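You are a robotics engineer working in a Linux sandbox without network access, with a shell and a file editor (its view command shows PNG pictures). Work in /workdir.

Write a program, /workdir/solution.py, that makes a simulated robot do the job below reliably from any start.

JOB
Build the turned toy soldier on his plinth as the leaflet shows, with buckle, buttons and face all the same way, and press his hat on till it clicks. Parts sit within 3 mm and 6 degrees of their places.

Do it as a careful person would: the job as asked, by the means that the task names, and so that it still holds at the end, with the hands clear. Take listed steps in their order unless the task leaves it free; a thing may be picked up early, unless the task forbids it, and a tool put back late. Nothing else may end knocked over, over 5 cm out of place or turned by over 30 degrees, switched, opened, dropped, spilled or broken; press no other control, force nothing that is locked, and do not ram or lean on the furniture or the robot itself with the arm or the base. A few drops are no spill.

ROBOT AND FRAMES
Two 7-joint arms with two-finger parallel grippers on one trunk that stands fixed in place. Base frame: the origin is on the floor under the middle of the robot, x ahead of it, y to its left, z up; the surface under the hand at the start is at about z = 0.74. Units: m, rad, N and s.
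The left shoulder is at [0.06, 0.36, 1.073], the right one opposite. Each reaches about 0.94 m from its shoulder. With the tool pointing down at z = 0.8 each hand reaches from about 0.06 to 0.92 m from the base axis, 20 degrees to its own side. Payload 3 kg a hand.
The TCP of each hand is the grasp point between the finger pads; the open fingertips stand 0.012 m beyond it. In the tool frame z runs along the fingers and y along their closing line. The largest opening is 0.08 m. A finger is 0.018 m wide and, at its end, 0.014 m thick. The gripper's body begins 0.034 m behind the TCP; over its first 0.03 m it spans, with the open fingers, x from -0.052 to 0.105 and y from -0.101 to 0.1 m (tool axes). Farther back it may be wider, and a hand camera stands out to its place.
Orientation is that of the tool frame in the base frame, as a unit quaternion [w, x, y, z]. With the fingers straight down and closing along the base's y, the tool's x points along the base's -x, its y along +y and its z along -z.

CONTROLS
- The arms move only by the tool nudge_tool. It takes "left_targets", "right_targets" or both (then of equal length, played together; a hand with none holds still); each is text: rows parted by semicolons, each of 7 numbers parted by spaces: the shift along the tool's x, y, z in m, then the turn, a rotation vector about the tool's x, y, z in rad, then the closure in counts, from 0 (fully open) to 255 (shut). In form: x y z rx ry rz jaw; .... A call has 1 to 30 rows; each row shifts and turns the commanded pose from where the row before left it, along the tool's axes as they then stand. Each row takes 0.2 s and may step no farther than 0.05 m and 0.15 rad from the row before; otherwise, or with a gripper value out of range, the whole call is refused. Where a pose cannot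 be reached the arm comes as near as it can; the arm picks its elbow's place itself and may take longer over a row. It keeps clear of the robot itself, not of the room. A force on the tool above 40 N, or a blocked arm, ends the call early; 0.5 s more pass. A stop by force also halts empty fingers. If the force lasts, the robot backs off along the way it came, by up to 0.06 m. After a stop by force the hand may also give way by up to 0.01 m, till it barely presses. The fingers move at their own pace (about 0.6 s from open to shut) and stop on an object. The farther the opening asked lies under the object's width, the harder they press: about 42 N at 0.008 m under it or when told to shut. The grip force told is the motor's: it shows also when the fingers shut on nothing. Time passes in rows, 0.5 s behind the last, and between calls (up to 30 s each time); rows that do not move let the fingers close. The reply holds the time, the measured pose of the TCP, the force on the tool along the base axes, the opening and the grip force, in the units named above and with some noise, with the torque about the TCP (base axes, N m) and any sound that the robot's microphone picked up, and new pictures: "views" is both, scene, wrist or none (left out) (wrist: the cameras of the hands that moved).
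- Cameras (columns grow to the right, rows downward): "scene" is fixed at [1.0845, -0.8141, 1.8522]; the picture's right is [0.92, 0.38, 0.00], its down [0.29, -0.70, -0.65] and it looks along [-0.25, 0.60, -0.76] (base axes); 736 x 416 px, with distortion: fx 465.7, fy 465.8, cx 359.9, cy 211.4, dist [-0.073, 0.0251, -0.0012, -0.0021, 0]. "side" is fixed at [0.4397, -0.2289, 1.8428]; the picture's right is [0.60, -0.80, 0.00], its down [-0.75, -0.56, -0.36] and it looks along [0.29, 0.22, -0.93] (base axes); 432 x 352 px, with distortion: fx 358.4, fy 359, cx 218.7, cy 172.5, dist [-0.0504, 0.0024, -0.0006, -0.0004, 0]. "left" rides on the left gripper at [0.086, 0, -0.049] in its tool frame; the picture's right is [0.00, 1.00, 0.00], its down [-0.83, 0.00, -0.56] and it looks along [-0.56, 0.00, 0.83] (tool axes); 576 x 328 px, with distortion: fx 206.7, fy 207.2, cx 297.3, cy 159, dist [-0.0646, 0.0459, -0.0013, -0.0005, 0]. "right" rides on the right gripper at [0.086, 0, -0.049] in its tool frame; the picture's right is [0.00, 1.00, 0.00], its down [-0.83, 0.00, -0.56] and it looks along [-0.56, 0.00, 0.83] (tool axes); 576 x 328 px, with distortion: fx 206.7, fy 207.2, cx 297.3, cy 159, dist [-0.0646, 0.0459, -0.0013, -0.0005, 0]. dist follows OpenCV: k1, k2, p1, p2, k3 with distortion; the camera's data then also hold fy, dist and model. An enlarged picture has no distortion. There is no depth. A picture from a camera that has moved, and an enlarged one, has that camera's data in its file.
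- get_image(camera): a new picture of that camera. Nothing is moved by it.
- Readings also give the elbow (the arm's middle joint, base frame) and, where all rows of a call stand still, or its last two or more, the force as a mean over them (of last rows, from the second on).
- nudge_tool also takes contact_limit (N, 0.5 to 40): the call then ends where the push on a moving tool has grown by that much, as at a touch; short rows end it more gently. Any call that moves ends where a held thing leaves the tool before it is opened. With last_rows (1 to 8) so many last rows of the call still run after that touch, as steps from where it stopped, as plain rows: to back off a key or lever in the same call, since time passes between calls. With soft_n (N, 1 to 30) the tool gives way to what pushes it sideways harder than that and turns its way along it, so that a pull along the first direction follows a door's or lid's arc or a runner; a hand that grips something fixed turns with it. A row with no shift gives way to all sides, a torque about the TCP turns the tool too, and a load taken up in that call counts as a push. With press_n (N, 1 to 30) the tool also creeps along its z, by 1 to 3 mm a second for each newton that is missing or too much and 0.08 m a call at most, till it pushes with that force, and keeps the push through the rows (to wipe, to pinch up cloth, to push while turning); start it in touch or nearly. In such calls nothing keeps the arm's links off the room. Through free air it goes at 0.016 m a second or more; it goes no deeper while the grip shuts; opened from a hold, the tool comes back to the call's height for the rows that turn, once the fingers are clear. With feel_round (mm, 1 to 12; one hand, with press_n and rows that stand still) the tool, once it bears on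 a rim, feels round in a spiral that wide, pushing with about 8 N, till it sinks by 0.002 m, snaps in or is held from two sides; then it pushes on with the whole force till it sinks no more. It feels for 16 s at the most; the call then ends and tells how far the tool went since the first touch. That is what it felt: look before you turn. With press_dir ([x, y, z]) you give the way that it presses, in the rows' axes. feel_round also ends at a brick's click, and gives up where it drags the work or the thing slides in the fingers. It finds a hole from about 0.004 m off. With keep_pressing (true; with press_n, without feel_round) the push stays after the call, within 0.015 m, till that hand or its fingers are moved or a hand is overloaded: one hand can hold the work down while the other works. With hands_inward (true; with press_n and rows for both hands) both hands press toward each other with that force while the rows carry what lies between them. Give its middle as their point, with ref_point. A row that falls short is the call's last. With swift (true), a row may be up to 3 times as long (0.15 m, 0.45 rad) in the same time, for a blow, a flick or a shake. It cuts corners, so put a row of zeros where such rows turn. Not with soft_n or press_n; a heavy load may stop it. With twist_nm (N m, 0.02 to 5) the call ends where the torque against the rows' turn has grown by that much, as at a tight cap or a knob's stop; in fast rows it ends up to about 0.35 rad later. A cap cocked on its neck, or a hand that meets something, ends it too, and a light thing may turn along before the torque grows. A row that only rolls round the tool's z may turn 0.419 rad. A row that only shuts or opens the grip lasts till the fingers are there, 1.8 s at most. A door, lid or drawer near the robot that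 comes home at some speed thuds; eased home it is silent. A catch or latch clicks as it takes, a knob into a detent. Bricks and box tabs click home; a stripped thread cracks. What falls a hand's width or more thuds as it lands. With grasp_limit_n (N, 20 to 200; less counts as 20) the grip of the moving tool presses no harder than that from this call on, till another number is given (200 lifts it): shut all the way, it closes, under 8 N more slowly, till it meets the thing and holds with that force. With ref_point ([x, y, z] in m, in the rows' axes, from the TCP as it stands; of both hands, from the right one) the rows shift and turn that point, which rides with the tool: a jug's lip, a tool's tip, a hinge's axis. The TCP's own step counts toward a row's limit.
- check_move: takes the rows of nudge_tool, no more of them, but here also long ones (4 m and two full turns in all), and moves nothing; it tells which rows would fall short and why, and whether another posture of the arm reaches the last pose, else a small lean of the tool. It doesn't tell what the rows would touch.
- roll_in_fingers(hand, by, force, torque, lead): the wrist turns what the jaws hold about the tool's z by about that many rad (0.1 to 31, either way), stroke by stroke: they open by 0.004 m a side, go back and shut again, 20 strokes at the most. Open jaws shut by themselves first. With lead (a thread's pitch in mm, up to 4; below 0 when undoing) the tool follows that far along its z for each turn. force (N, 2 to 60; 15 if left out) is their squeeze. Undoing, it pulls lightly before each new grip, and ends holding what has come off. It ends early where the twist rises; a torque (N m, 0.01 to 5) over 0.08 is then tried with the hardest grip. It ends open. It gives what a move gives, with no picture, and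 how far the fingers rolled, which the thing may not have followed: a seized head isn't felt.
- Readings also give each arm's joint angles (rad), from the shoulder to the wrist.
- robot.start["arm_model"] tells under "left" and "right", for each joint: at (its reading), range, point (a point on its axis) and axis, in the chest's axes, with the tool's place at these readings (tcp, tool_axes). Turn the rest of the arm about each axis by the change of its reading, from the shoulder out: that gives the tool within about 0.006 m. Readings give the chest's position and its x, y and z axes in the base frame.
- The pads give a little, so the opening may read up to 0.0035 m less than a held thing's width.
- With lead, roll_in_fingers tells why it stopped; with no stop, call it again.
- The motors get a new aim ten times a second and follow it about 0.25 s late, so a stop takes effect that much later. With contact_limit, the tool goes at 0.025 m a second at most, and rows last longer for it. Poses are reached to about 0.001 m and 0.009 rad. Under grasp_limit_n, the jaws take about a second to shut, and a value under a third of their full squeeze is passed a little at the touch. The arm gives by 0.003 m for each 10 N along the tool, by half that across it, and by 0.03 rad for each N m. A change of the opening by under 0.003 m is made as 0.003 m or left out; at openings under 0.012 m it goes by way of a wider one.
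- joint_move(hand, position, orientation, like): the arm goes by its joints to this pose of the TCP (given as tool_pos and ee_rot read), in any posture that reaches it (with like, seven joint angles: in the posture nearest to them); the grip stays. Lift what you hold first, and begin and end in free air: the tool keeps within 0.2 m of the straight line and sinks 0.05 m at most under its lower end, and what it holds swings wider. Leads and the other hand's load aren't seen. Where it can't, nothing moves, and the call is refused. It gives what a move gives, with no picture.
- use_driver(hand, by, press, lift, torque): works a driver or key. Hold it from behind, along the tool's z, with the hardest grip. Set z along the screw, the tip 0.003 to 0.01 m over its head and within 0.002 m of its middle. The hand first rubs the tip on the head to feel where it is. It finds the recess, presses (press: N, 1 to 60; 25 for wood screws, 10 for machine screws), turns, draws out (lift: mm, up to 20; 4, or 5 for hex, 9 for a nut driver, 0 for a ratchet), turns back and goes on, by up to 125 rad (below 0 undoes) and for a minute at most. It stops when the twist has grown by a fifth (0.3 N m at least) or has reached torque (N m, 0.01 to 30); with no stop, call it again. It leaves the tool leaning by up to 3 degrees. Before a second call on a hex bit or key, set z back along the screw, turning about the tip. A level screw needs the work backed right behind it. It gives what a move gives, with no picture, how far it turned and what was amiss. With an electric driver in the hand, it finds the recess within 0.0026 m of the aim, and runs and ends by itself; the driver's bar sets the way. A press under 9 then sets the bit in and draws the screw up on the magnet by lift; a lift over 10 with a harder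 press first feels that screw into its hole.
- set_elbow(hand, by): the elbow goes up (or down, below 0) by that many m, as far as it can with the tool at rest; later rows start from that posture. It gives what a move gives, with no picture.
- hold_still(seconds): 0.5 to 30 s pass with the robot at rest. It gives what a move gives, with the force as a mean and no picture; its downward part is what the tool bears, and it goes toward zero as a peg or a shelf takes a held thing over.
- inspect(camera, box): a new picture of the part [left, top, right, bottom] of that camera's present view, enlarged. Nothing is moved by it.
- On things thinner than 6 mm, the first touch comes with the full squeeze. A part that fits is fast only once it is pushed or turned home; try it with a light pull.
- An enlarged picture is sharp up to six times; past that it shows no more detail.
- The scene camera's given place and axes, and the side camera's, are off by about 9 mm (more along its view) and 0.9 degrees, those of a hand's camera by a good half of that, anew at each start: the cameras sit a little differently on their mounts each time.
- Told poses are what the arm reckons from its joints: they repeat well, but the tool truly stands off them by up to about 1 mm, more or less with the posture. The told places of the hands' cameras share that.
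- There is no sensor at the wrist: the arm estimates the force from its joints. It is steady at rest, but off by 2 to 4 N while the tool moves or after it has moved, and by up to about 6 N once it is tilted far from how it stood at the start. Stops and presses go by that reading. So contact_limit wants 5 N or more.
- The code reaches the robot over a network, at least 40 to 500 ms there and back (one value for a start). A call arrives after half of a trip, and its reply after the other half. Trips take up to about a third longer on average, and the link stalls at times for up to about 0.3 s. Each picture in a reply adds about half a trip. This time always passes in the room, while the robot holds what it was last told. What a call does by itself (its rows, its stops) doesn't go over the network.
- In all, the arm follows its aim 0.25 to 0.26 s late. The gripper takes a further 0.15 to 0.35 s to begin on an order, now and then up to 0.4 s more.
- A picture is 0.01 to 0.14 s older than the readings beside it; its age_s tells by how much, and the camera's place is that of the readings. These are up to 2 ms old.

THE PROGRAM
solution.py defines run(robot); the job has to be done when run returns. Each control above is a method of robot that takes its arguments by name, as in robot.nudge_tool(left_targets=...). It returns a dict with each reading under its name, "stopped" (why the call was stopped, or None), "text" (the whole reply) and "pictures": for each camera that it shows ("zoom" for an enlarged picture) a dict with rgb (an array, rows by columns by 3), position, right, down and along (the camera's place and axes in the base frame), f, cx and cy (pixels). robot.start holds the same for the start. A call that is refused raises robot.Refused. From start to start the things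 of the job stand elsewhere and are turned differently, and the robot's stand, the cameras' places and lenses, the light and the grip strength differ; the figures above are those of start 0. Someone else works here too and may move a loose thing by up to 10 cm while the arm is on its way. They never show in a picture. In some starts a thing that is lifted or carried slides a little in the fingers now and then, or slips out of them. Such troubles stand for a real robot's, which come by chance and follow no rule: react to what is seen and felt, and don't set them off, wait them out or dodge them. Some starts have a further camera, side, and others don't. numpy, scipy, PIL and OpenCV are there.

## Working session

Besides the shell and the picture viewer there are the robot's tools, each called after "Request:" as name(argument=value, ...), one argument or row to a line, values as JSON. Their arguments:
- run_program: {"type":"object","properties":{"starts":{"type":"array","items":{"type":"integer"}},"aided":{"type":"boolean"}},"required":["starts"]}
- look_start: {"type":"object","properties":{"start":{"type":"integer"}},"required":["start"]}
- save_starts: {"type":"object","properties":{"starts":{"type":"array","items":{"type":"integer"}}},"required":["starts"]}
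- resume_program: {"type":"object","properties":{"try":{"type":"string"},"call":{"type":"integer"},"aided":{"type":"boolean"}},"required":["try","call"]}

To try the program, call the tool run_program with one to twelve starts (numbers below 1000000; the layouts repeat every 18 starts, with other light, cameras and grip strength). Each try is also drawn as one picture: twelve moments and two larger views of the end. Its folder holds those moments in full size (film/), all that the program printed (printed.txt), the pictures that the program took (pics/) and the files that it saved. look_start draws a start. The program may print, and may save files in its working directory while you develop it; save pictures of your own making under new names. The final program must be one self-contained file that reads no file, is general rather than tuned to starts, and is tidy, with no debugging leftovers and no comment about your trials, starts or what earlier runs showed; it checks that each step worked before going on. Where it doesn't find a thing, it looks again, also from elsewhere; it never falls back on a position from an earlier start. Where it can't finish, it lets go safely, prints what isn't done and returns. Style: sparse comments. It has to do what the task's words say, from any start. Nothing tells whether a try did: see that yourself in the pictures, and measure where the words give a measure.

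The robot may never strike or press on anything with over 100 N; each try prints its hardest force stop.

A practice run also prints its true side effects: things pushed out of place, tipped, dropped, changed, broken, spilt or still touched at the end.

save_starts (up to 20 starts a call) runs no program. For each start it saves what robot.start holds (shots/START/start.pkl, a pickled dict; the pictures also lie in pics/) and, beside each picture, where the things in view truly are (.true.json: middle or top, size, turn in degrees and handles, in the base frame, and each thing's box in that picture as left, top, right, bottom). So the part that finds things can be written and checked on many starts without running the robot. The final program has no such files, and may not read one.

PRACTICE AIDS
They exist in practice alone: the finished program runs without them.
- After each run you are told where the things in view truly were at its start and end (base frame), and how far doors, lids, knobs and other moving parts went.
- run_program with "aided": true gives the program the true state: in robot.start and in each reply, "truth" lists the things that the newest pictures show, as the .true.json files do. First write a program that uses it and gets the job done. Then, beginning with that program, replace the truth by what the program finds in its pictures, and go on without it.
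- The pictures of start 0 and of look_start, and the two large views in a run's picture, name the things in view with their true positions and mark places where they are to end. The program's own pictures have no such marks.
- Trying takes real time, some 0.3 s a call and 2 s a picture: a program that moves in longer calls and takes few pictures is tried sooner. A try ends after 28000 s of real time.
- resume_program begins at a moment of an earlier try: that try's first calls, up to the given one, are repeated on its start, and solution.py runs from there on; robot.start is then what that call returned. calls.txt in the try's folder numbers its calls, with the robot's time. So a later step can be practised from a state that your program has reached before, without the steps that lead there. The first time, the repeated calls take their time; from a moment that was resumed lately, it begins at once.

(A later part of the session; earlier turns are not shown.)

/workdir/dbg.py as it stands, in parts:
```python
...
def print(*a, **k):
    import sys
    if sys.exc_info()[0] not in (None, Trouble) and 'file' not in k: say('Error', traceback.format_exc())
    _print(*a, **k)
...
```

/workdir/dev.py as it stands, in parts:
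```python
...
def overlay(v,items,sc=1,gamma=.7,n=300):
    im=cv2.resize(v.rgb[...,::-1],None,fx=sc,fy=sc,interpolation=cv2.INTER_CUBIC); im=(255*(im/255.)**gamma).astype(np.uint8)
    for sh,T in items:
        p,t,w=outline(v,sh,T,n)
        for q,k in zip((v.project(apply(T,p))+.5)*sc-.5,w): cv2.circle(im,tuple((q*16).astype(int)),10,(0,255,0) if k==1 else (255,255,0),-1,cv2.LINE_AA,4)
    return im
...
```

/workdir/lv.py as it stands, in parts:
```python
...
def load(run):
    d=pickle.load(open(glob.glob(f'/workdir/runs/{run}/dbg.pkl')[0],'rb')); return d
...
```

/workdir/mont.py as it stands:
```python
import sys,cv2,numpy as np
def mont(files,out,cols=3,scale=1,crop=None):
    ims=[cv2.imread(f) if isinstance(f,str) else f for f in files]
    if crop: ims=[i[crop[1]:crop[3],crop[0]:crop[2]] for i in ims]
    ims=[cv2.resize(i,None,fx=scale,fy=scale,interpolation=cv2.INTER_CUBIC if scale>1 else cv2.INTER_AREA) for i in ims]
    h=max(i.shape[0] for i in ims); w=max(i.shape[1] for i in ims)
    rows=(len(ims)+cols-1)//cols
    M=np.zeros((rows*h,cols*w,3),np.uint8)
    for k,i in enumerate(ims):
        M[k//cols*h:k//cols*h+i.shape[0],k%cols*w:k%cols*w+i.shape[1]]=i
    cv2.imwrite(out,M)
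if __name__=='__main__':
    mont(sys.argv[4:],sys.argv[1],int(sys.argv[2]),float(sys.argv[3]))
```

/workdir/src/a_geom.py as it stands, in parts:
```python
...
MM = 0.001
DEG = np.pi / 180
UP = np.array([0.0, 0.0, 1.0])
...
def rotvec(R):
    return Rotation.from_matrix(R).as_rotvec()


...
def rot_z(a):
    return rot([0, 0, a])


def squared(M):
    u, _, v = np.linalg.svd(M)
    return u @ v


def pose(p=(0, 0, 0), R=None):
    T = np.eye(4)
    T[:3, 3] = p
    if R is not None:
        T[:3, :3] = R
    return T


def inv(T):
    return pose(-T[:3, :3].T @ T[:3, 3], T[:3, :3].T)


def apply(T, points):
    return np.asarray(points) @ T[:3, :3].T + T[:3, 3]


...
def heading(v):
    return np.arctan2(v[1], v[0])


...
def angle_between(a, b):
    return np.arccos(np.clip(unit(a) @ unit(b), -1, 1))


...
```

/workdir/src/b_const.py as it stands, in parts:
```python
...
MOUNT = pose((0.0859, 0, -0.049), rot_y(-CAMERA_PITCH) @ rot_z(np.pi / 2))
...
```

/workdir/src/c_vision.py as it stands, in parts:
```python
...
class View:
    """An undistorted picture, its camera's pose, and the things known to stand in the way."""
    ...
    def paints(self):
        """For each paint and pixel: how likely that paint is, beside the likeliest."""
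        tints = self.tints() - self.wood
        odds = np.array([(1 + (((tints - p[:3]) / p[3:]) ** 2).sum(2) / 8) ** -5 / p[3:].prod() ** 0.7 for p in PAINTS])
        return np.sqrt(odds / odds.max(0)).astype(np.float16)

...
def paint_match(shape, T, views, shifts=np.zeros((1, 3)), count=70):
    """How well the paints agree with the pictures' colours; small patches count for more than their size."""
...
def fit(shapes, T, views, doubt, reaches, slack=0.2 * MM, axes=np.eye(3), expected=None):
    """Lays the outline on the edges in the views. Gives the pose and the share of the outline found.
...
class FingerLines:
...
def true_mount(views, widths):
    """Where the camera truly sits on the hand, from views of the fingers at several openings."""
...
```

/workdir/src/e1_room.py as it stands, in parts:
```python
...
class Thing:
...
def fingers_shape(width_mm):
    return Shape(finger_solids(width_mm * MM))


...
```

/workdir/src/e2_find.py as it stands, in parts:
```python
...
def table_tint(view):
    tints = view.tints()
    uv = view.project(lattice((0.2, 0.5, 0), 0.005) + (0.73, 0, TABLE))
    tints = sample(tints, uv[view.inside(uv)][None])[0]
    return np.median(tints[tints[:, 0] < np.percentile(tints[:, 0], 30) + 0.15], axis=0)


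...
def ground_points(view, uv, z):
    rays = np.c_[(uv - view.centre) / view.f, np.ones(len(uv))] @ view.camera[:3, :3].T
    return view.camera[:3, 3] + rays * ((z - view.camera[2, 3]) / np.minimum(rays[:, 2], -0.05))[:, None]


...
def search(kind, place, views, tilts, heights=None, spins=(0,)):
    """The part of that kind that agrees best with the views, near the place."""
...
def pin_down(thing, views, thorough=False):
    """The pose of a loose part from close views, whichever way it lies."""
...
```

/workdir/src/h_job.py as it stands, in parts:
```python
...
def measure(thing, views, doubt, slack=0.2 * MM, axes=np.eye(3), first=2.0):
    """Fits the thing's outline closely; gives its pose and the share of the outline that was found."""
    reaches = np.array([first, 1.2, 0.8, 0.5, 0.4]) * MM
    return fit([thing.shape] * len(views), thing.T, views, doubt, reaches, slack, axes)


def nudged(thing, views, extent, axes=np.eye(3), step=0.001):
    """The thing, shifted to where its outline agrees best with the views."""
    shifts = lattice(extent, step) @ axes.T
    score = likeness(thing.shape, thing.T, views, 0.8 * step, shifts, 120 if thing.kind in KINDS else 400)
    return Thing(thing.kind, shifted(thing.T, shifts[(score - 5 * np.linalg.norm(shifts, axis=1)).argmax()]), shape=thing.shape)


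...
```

View /workdir/v/o.png

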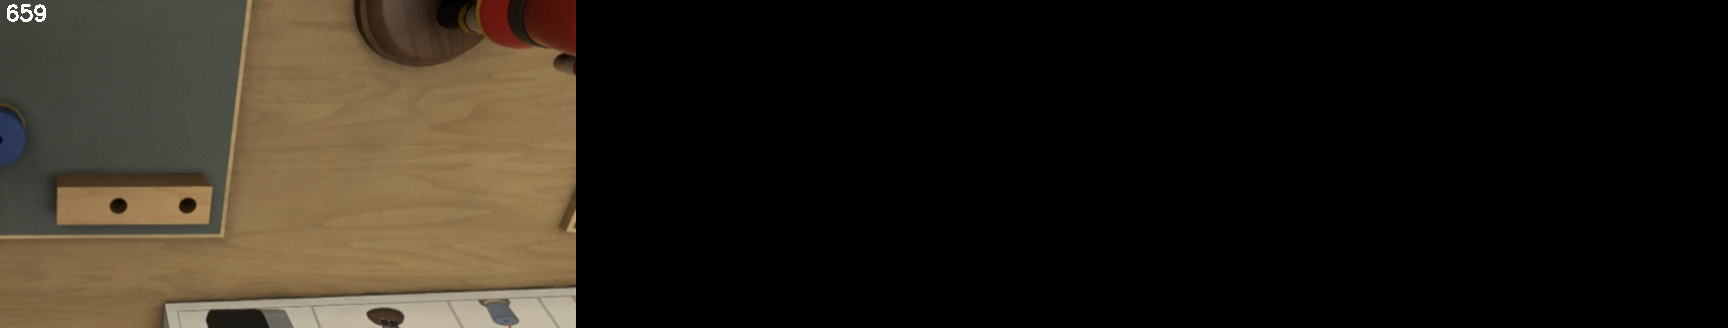

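```bash
cd /workdir && cat runs/035_start133/pics/659_zoom.json; echo; python3 - <<'E'
import cv2, numpy as np, glob, os
calls=[l.split() for l in open('runs/035_start133/calls.txt')]
ins=[int(c[0]) for c in calls if c[3]=='inspect']
pics=sorted(glob.glob('runs/035_start133/pics/*_zoom.png'),key=lambda f:int(os.path.basename(f).split('_')[0]))
print(len(ins),len(pics)); m=dict(zip(ins,pics))
ims=[]
for n in (588,592,595,623,627,633,659,663,669):
    im=cv2.imread(m[n]); print(n,m[n])
    im=cv2.resize(im,(576,328)); cv2.putText(im,str(n),(5,20),0,.7,(255,255,255),2); ims.append(im)
cv2.imwrite('v/o.png',np.vstack([np.hstack(ims[i:i+3]) for i in range(0,len(ims),3)]))
E
```

```text
{"position": [0.6576, -0.3356, 1.1289], "right": [-0.0038, 1.0, -0.0015], "down": [0.9454, 0.0041, 0.326], "along": [0.326, -0.0003, -0.9454], "f": 521.9, "cx": 43.8, "cy": 130.5, "age_s": 0.03}
340 340
588 runs/035_start133/pics/641_zoom.png
592 runs/035_start133/pics/645_zoom.png
595 runs/035_start133/pics/649_zoom.png
623 runs/035_start133/pics/678_zoom.png
627 runs/035_start133/pics/682_zoom.png
633 runs/035_start133/pics/689_zoom.png
659 runs/035_start133/pics/716_zoom.png
663 runs/035_start133/pics/720_zoom.png
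669 runs/035_start133/pics/727_zoom.png
```

View /workdir/v/o.png

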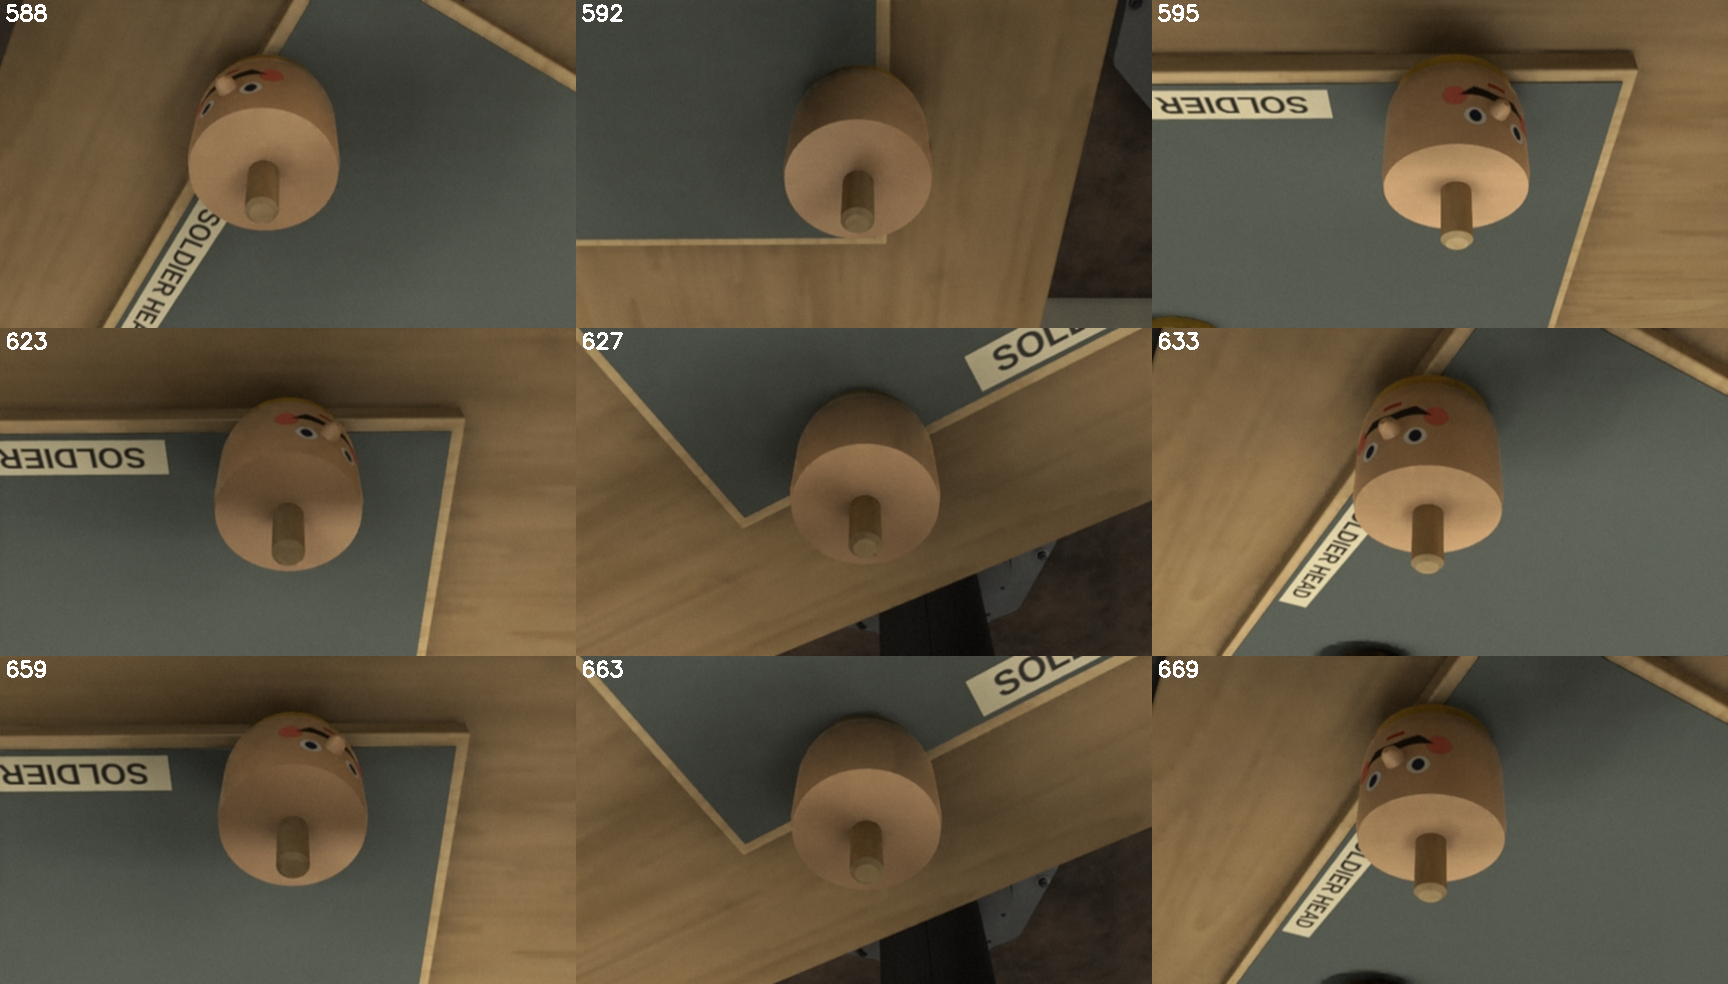

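```bash
cd /workdir && cat > t133.py <<'E'
from dev import *
RUN='runs/035_start133'
calls=[l.split() for l in open(RUN+'/calls.txt')]
ins=[int(c[0]) for c in calls if c[3]=='inspect']
pics=sorted(glob.glob(RUN+'/pics/*_zoom.png'),key=lambda f:int(os.path.basename(f).split('_')[0]))
M=dict(zip(ins,pics))
def raw(f,mount=MOUNT,wood=None,width=80):
    j=json.load(open(f[:-4]+'.json'))
    tool=pose(j['position'],squared(np.c_[j['right'],j['down'],j['along']]))@inv(MOUNT)
    return View(cv2.imread(f)[...,::-1].copy(),j['f'],(j['cx'],j['cy']),tool@mount,[(fingers_shape(width),tool)],wood,tool)
mount,share=true_mount([raw(f) for f in pics[3:6]],[.016,.08,.08])
wide=[f for f in pics[6:20] if json.load(open(f[:-4]+'.json'))['f']<260 and json.load(open(f[:-4]+'.json'))['position'][1]<0][0]
wood=table_tint(raw(wide,mount))
def V(n): return raw(M[n],mount,wood)
if __name__=='__main__':
    print(share,wood)
    ims=[]
    for ns in ((588,592,595),(623,627,633)):
        th=Thing('head',pose((.604,-.225,.749),rot_z(-122*DEG)))
        views=[]
        for n in ns:
            views.append(V(n)); f=pin_down(th,views); th.T=f.T
            print(n,round(f.score,2),f.middle*1e3,heading(f.T[:3,0])/DEG,'paint',[paint_match(f.shape,f.T,[v],count=200)[0].round(2) for v in views],'share',[measure(f,[v],[.0005]*3+[.005]*3)[1].round(2) for v in views])
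        ims+=[overlay(v,[(f.shape,f.T)]) for v in views]
        cols=np.array([(200,170,110),(90,110,110),(220,0,0),(0,0,255),(255,220,0),(255,255,255),(0,0,0),(255,150,180),(0,200,0),(110,50,20)],np.uint8)
        ims+=[cols[v.paints.argmax(0)][...,::-1].copy() for v in views]
    mont(ims,'v/o.png',3,.8)
E
python3 t133.py
```

```text
0.9480028357152681 [-0.58 -0.17  4.74]
588 0.61 [ 604.69 -227.63  770.64] -121.66400765178803 paint [np.float64(0.83)] share [np.float64(0.74)]
592 0.31 [ 604.17 -227.12  771.24] -121.45612526093915 paint [np.float64(0.81), np.float64(0.61)] share [np.float64(0.74), np.float64(0.14)]
595 0.27 [ 606.85 -225.09  773.71] 121.99598138793137 paint [np.float64(0.72), np.float64(0.7), np.float64(0.69)] share [np.float64(0.42), np.float64(0.49), np.float64(0.61)]
623 0.52 [ 608.58 -224.4   770.84] 149.94465418350939 paint [np.float64(0.7)] share [np.float64(0.75)]
627 0.28 [ 608.1  -225.18  771.82] 126.15068969106602 paint [np.float64(0.68), np.float64(0.61)] share [np.float64(0.7), np.float64(0.14)]
633 0.29 [ 607.99 -226.43  773.01] 103.98052386340025 paint [np.float64(0.68), np.float64(0.62), np.float64(0.59)] share [np.float64(0.71), np.float64(0.22), np.float64(0.62)]
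```

View /workdir/v/o.png

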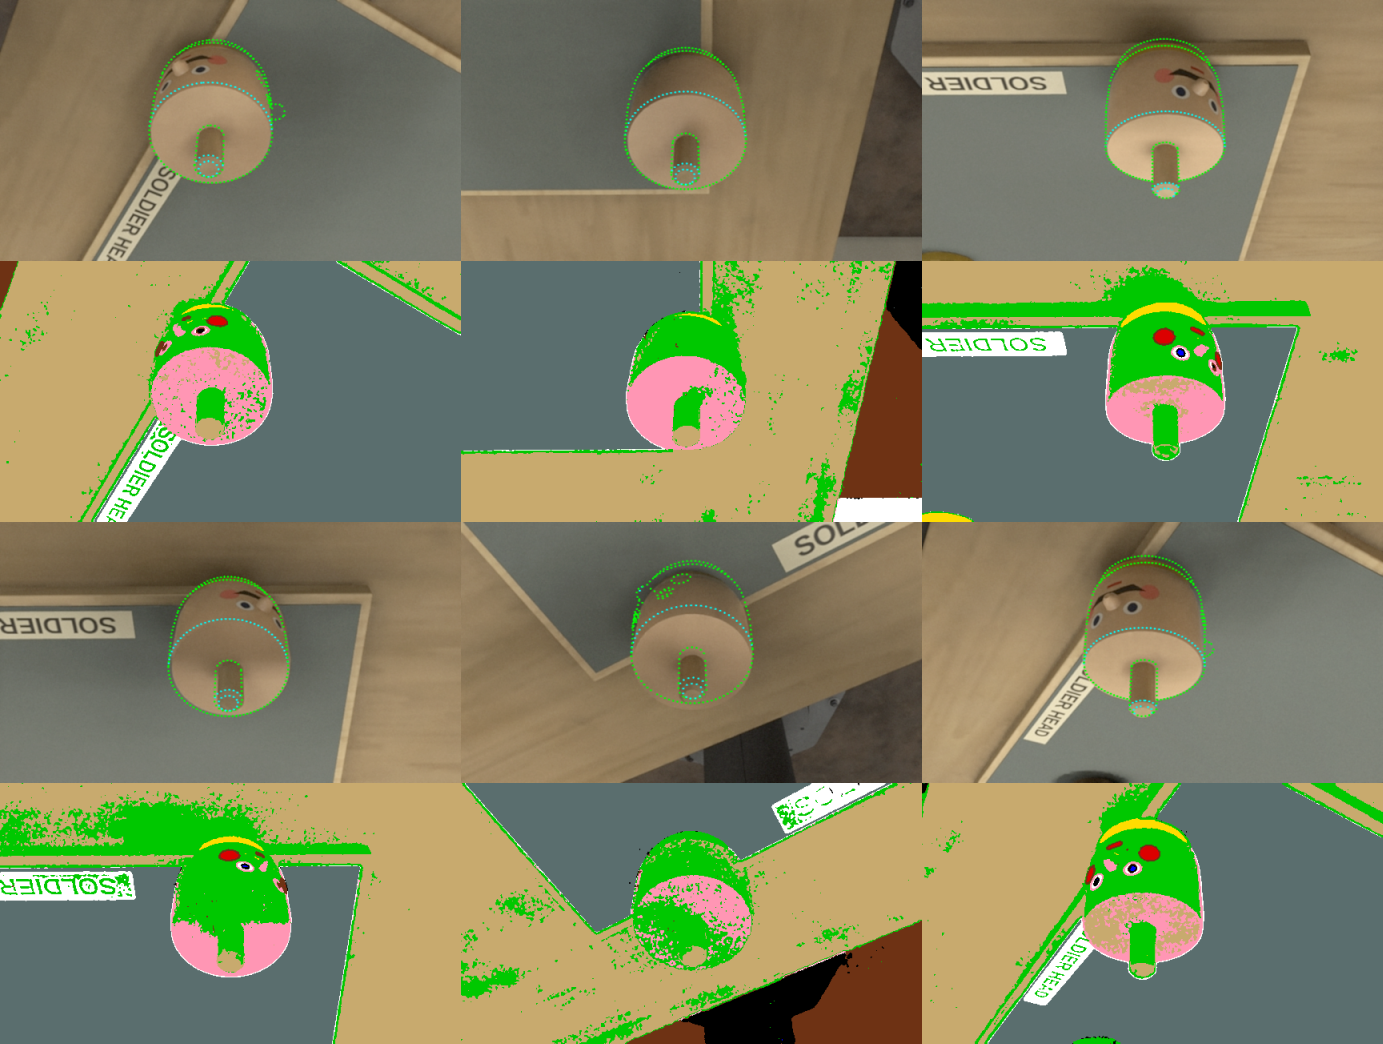

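```bash
cd /workdir && cat > /tmp/e.py <<'E'
from t133 import *
print('mount diff', (inv(MOUNT)@mount)[:3,3]*1e3, rotvec((inv(MOUNT)@mount)[:3,:3])/DEG)
T0=pose((.604,-.225,.749),rot_z(-122*DEG)); th=Thing('head',T0)
ims=[]
for ns in ((588,592,595),(623,627,633),(659,663,669)):
    views=[V(n) for n in ns]
    for v,n in zip(views,ns):
        g=nudged(th,[v],(.005,.005,0),step=.0007)
        T,s=fit([th.shape],g.T,[v],[.01,.01,.0001,.001,.001,.1],np.array([1.5,1,.6,.4])*MM,.01*MM)
        T2,s2=fit([th.shape],T,[v],[.01,.01,.01,.001,.001,.1],np.array([1.5,1,.6,.4])*MM,.01*MM)
        print(n,'eye',v.camera[:3,3],'fixed z',T[:3,3]*1e3,round(s,2),round(heading(T[:3,0])/DEG,1),'free',T2[:3,3]*1e3,round(s2,2))
    T,s=fit([th.shape]*3,T0,views,[.01,.01,.003,.1,.1,.1],np.array([3,2,1.2,1.5,1,.6,.4])*MM,.3*MM)
    print('joint',T[:3,3]*1e3,s,heading(T[:3,0])/DEG,angle_between(T[:3,2],UP)/DEG,paint_match(th.shape,T,views,count=200))
    ims+=[overlay(v,[(th.shape,T)]) for v in views]
mont(ims,'v/o.png',3,.9)
E
python3 - < /tmp/e.py
```

```text
mount diff [  5.    -3.48 -12.75] [ 0.5   0.51 -0.11]
588 eye [ 0.57 -0.15  0.91] fixed z [ 605.72 -227.41  748.99] 0.51 -122.3 free [ 606.41 -228.7   745.93] 0.74
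592 eye [ 0.6  -0.32  0.91] fixed z [ 604.69 -224.66  748.99] 0.45 -122.6 free [ 604.75 -223.24  746.03] 0.78
595 eye [ 0.48 -0.23  0.87] fixed z [ 607.01 -226.05  748.98] 0.56 -122.1 free [ 608.92 -226.01  746.86] 0.8
joint [ 606.2  -225.99  749.94] 0.450371952786142 -122.61047391873647 1.5140977383743603 [0.73]
623 eye [ 0.51 -0.23  0.91] fixed z [ 604.99 -226.25  748.99] 0.4 -120.9 free [ 607.65 -226.13  746.06] 0.7
627 eye [ 0.68 -0.27  0.91] fixed z [ 603.99 -225.75  749.  ] 0.32 -121.6 free [ 602.17 -224.78  746.31] 0.7
633 eye [ 0.54 -0.12  0.87] fixed z [ 605.98 -228.04  748.98] 0.58 -122.4 free [ 606.88 -229.63  746.89] 0.82
joint [ 603.69 -225.79  749.92] 0.3649101347262111 -124.97483762134759 1.7374276479100248 [0.65]
659 eye [ 0.52 -0.23  0.91] fixed z [ 606.37 -226.07  749.  ] 0.49 -121.9 free [ 607.84 -226.1   745.86] 0.71
663 eye [ 0.68 -0.27  0.91] fixed z [ 604.67 -225.79  749.  ] 0.36 -122.8 free [ 602.43 -224.67  746.07] 0.66
669 eye [ 0.54 -0.12  0.87] fixed z [ 606.19 -228.26  748.98] 0.59 -122.1 free [ 606.93 -229.67  747.16] 0.83
joint [ 603.82 -225.81  749.99] 0.36603023168251614 -125.76441841290645 1.8936912168074405 [0.63]
```

View /workdir/v/o.png

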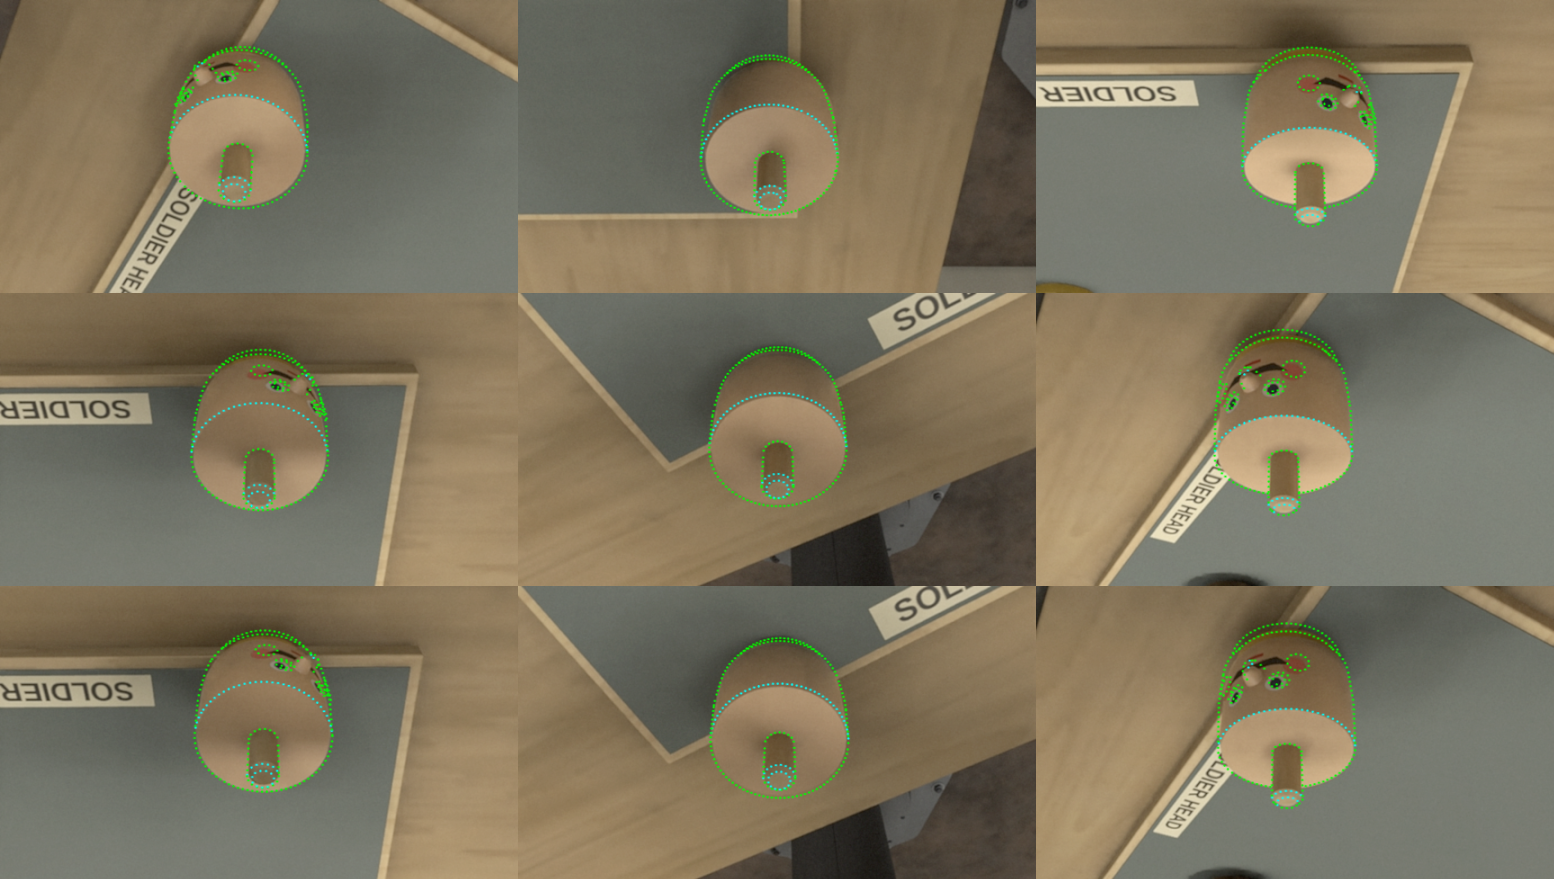

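```bash
cd /workdir && sed -n 1,40p runs/035_start133/calls.txt | tr '\n' '|'; cat > /tmp/e.py <<'E'
from t133 import *
ims=[]
for k in (0,3):
    vs=[raw(f) for f in pics[k:k+3]]; ws=[.016,.08,.08]
    m,s=true_mount(vs,ws)
    print('mount diff', (inv(MOUNT)@m)[:3,3]*1e3, rotvec((inv(MOUNT)@m)[:3,:3])/DEG,s,[v.f for v in vs],[v.centre for v in vs],[v.rgb.shape for v in vs])
    for v,w in zip(vs,ws):
        ims.append(overlay(View(v.rgb,v.f,v.centre,np.eye(4)),[(FingerLines(w),inv(m))],n=150))
mont(ims,'v/o.png',3,1)
for n in ('left','right'): print(open(f'{RUN}/pics/000_{n}.json').read())
E
python3 - < /tmp/e.py; ls runs/035_start133/pics | head -12
```

```text
1 1.2 s hold_still|2 2.6 s hold_still|3 4.9 s joint_move|4 7.3 s joint_move|5 10.7 s joint_move|6 12.6 s nudge_tool|7 14.0 s hold_still|8 14.3 s inspect|9 16.4 s nudge_tool|10 17.8 s hold_still|11 18.2 s inspect|12 18.9 s inspect|13 22.9 s joint_move|14 26.0 s joint_move|15 27.9 s nudge_tool|16 29.3 s hold_still|17 29.6 s inspect|18 31.7 s nudge_tool|19 33.1 s hold_still|20 33.5 s inspect|21 34.1 s inspect|22 36.2 s joint_move|23 37.6 s hold_still|24 38.0 s inspect|25 38.5 s inspect|26 39.1 s inspect|27 41.0 s joint_move|28 42.4 s hold_still|29 42.8 s inspect|30 43.4 s inspect|31 43.9 s inspect|32 44.5 s inspect|33 45.1 s inspect|34 48.1 s joint_move|35 51.2 s joint_move|36 52.5 s hold_still|37 53.0 s inspect|38 53.6 s inspect|39 54.1 s inspect|40 56.7 s joint_move|mount diff [ 0.26 -0.38 -0.13] [-0.13  0.11  0.1 ] 0.7954819877097036 [523.0, 523.0, 523.0] [array([ 287. , -108.9]), array([ -22.5, -108.9]), array([ 597.5, -108.9])] [(326, 576, 3), (326, 576, 3), (326, 576, 3)]
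mount diff [  5.    -3.48 -12.75] [ 0.5   0.51 -0.11] 0.9480028357152681 [527.2, 523.0, 523.0] [array([ 287. , -112.4]), array([ -21.2, -108.9]), array([ 597.5, -108.9])] [(326, 576, 3), (326, 576, 3), (326, 576, 3)]
{"position": [0.4484, 0.25, 1.0913], "right": [0.0004, 1.0, -0.0001], "down": [0.8273, -0.0002, 0.5619], "along": [0.5619, -0.0002, -0.8273], "f": 206.7, "cx": 297.3, "cy": 159.0, "fy": 207.2, "dist": [-0.0646, 0.0459, -0.0013, -0.0005, 0], "model": "radial", "age_s": 0.038}
{"position": [0.479, -0.2733, 1.0359], "right": [-0.0008, 1.0, -0.0012], "down": [0.8268, 0.0013, 0.5625], "along": [0.5625, -0.0005, -0.8268], "f": 206.7, "cx": 297.3, "cy": 159.0, "fy": 207.2, "dist": [-0.0646, 0.0459, -0.0013, -0.0005, 0], "model": "radial", "age_s": 0.026}
000_left.json
000_left.png
000_right.json
000_right.png
000_scene.json
000_scene.png
000_side.json
000_side.png
010_zoom.json
010_zoom.png
014_zoom.json
014_zoom.png
```

View /workdir/v/o.png

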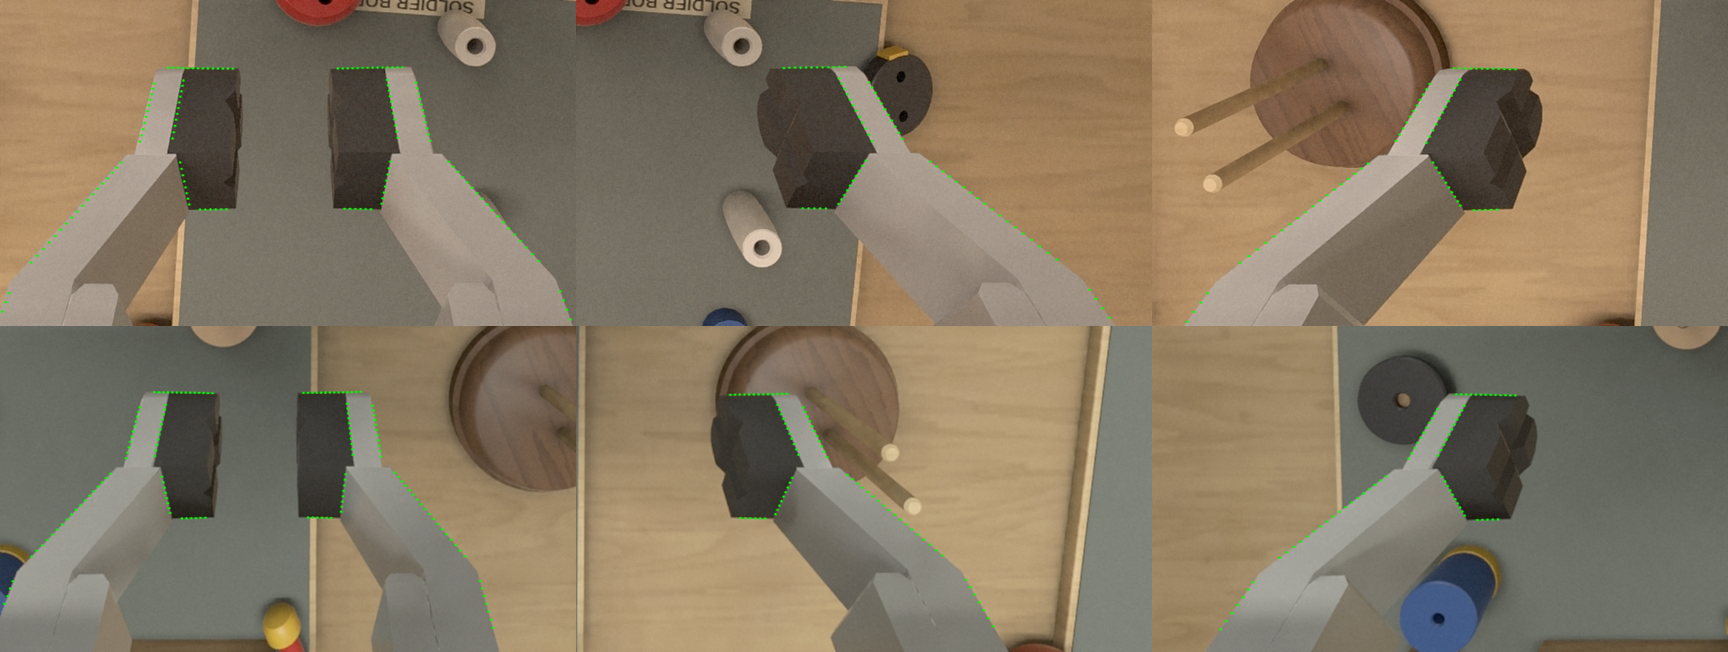

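```bash
cd /workdir && cat > /tmp/e.py <<'E'
from t133 import *
ims=[]
ns=[n for n in ins if 430<n<588]
for n in ns:
    v=V(n); im=cv2.resize(v.rgb[...,::-1],(384,218)); cv2.putText(im,f'{n} f{v.f:.0f} y{v.camera[1,3]:.2f}',(5,20),0,.6,(255,255,255),2); ims.append(im)
print(len(ims))
mont(ims[-30:],'v/o.png',5,1)
E
python3 - < /tmp/e.py
```

```text
36
```

View /workdir/v/o.png

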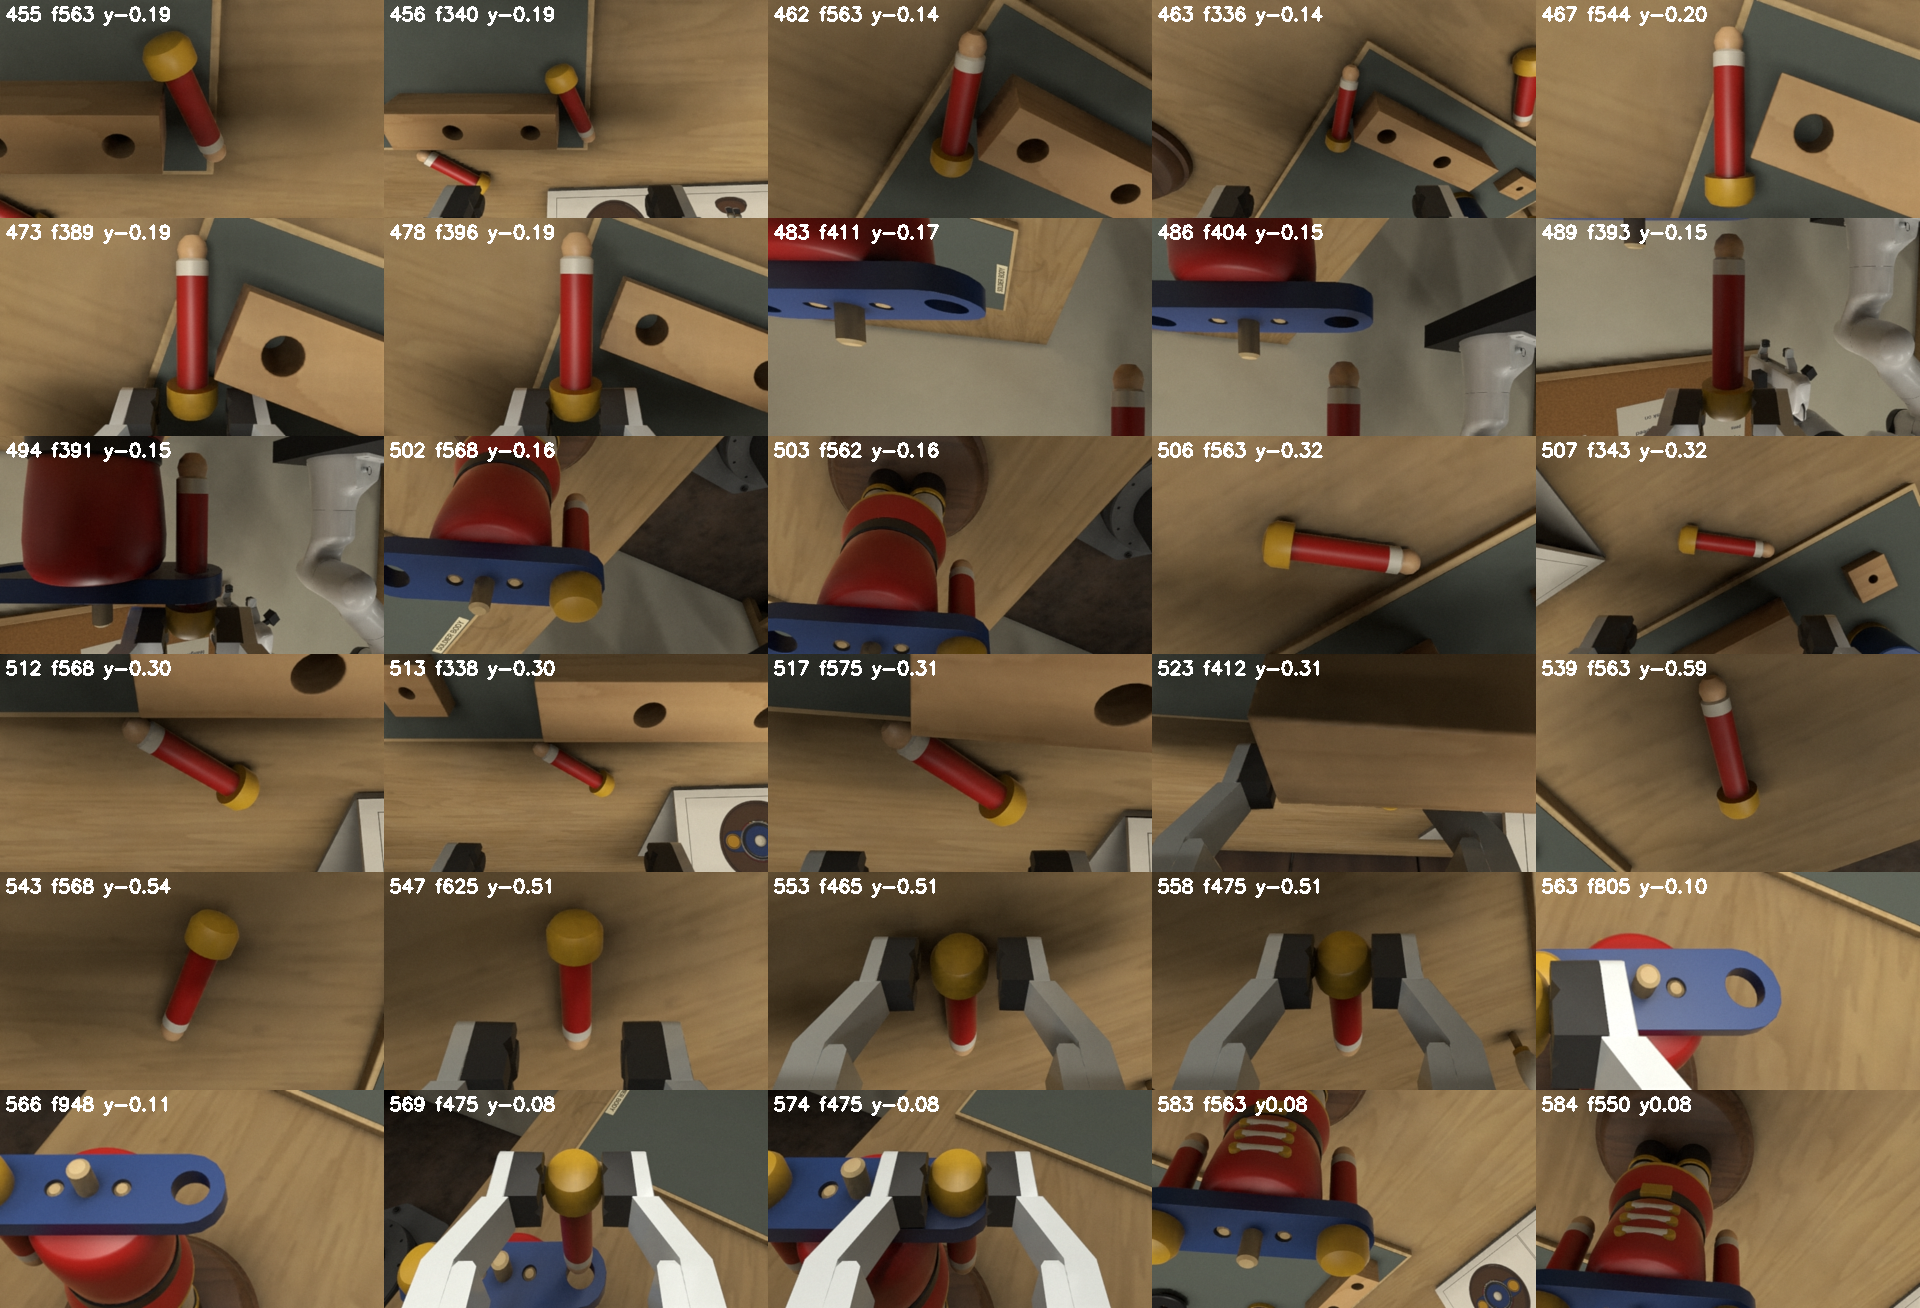

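```bash
cd /workdir && cat > /tmp/e.py <<'E'
from t133 import *
for ns in ((506,512),(539,543,547)):
    vs=[V(n) for n in ns]
    v=vs[0]; place=ground_points(v,np.array([[288,163.]]),.75)[0]
    f=search('arm',place,vs[:2],(85,)); f=pin_down(f,vs[:2]); print(f.score,f.middle*1e3)
    for v,n in zip(vs,ns):
        T=fit([f.shape],f.T,[v],[.01,.01,.01,.01,.01,.1],np.array([2,1.5,1,.6,.4])*MM,.01*MM)
        d=apply(T[0],f.shape.middle)-f.middle
        print(n,T[1].round(2),d@v.camera[:3,:3]*1e3)
# yoke in stack views
y=Thing('yoke',pose((.670,-.036,.902-.0115),rot_z(-156*DEG)))
for n in (483,486,502,563,566,583):
    v=V(n); g=nudged(y,[v],(.005,.005,.003))
    T=fit([y.shape],g.T,[v],[.01,.01,.01,.01,.01,.1],np.array([2,1.5,1,.6,.4])*MM,.01*MM)
    d=T[0][:3,3]-y.T[:3,3]; print(n,T[1].round(2),d@v.camera[:3,:3]*1e3, 'dist',np.linalg.norm(v.camera[:3,3]-y.middle).round(3))
E
python3 - < /tmp/e.py; python3 - <<'E'
import pickle,glob,numpy as np,sys
sys.path.insert(0,'/workdir')
from dev import *
for f in sorted(glob.glob('/workdir/runs/03[123]_start*/dbg.pkl')):
    d=pickle.load(open(f,'rb'))
    sc=[round(l[5],2) for l in d['log'] if l[0]=='pin' and l[1]=='head']
    print(f.split('/')[-2],[((inv(MOUNT)@m)[:3,3]*1e3).round(1).tolist() for m in d['mounts']],sc[:4])
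E
```

```text
0.4563344999463679 [ 908.8  -304.29  748.22]
506 0.79 [0.39 1.13 4.45]
512 0.78 [-0.12  0.06  1.95]
0.533292833988092 [ 648.68 -540.96  748.55]
539 0.84 [0.24 0.66 6.35]
543 0.76 [0.08 0.15 3.46]
547 0.79 [-0.11 -0.07  3.87]
483 0.97 [-0.9   0.55  3.37] dist 0.155
486 0.96 [-0.81  0.72  3.45] dist 0.118
502 0.81 [-0.6  -0.65  3.72] dist 0.153
563 0.67 [0.76 1.38 3.72] dist 0.203
566 0.95 [0.47 1.74 3.16] dist 0.232
583 0.75 [0.01 2.   5.96] dist 0.148
031_start90 [[-4.1, 0.3, -1.5], [0.0, -1.0, -7.5]] [np.float64(0.79), np.float64(0.68), np.float64(0.66)]
031_start91 [[1.8, 3.6, 6.0], [0.0, 5.0, 7.1]] [np.float64(0.62), np.float64(0.62), np.float64(0.66)]
031_start92 [[2.6, -4.6, 3.2], [-3.7, -1.2, 4.7]] [np.float64(0.53), np.float64(0.55), np.float64(0.56)]
031_start93 [[0.3, -5.1, -0.5], [-2.7, 0.5, -0.3]] [np.float64(0.68), np.float64(0.63), np.float64(0.62)]
031_start94 [[3.2, -3.3, -0.7], [4.1, -4.9, 2.5]] [np.float64(0.59), np.float64(0.57), np.float64(0.55)]
031_start95 [[2.3, 1.7, 4.3], [0.8, 2.8, -1.8]] [np.float64(0.66), np.float64(0.63), np.float64(0.6)]
031_start96 [[-0.6, 1.0, -1.0], [0.2, -2.5, 4.3]] [np.float64(0.75), np.float64(0.68), np.float64(0.68)]
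031_start97 [[2.6, -1.2, 7.2], [4.3, -0.9, 1.2]] [np.float64(0.6), np.float64(0.65), np.float64(0.62)]
031_start98 [[3.3, 2.5, -2.4], [4.1, -0.4, 8.4]] [np.float64(0.73), np.float64(0.7), np.float64(0.64)]
031_start99 [[0.3, -3.1, 4.5], [-4.1, 2.9, 5.7]] [np.float64(0.78), np.float64(0.72), np.float64(0.67)]
032_start100 [[-5.1, -2.0, -6.6], [0.9, -3.2, 10.2]] [np.float64(0.6), np.float64(0.62), np.float64(0.57)]
032_start101 [[-1.5, 3.2, 4.2], [-3.1, 2.6, -3.1]] [np.float64(0.68), np.float64(0.74), np.float64(0.66)]
032_start102 [[0.7, -4.2, -7.8], [6.8, 0.0, -4.3]] [np.float64(0.48), np.float64(0.53), np.float64(0.52)]
032_start103 [[-0.8, -0.5, -2.5], [2.4, -2.2, -5.1]] [np.float64(0.64), np.float64(0.62), np.float64(0.56)]
032_start104 [[-2.0, -6.4, 10.1], [3.4, -1.9, -3.9]] [np.float64(0.55), np.float64(0.56), np.float64(0.54)]
032_start105 [[-1.2, -0.9, 6.8], [1.4, -3.1, -3.2]] [np.float64(0.6), np.float64(0.61), np.float64(0.57)]
032_start106 [[3.4, 2.6, 13.7], [-0.8, -1.8, 2.8]] []
032_start107 [[-1.7, -9.4, 2.9], [-2.3, -1.6, 4.9]] [np.float64(0.57), np.float64(0.61), np.float64(0.62)]
032_start108 [[-4.5, -1.7, 9.2], [2.7, -2.5, 8.2]] [np.float64(0.8), np.float64(0.7), np.float64(0.64)]
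032_start109 [[-0.2, -0.7, 4.7], [1.8, 2.1, -7.7]] [np.float64(0.53), np.float64(0.56), np.float64(0.57)]
033_start110 [[1.4, 1.9, 17.2], [5.2, -2.3, -11.5]] [np.float64(0.47), np.float64(0.46), np.float64(0.46), np.float64(0.5)]
033_start111 [[1.0, -8.9, -5.2], [6.2, 0.8, 5.1]] [np.float64(0.65), np.float64(0.56), np.float64(0.54)]
033_start112 [[3.1, 2.3, 13.1], [-0.6, 3.3, 14.7]] [np.float64(0.72), np.float64(0.65), np.float64(0.6)]
033_start113 [[1.6, -0.4, -6.4], [-1.8, -2.3, -4.6]] [np.float64(0.59), np.float64(0.58), np.float64(0.58)]
033_start114 [[4.5, 0.4, -8.2], [2.7, -5.1, 0.9]] [np.float64(0.72), np.float64(0.62), np.float64(0.65)]
033_start115 [[4.7, 0.1, -4.4], [3.9, -1.0, 0.4]] [np.float64(0.42), np.float64(0.54), np.float64(0.54)]
033_start116 [[4.6, -5.5, -5.7], [-0.8, -1.8, 7.9]] [np.float64(0.56), np.float64(0.59), np.float64(0.58)]
033_start117 [[7.2, 3.4, 7.5], [0.1, 0.7, 8.3]] [np.float64(0.72), np.float64(0.66), np.float64(0.64)]
033_start118 [[2.5, -1.9, -10.8], [-3.0, -3.7, -7.2]] [np.float64(0.62), np.float64(0.6), np.float64(0.57)]
033_start119 [[-2.0, -8.7, -1.3], [-3.0, -0.3, 1.9]] [np.float64(0.64), np.float64(0.69), np.float64(0.65), np.float64(0.53)]
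```

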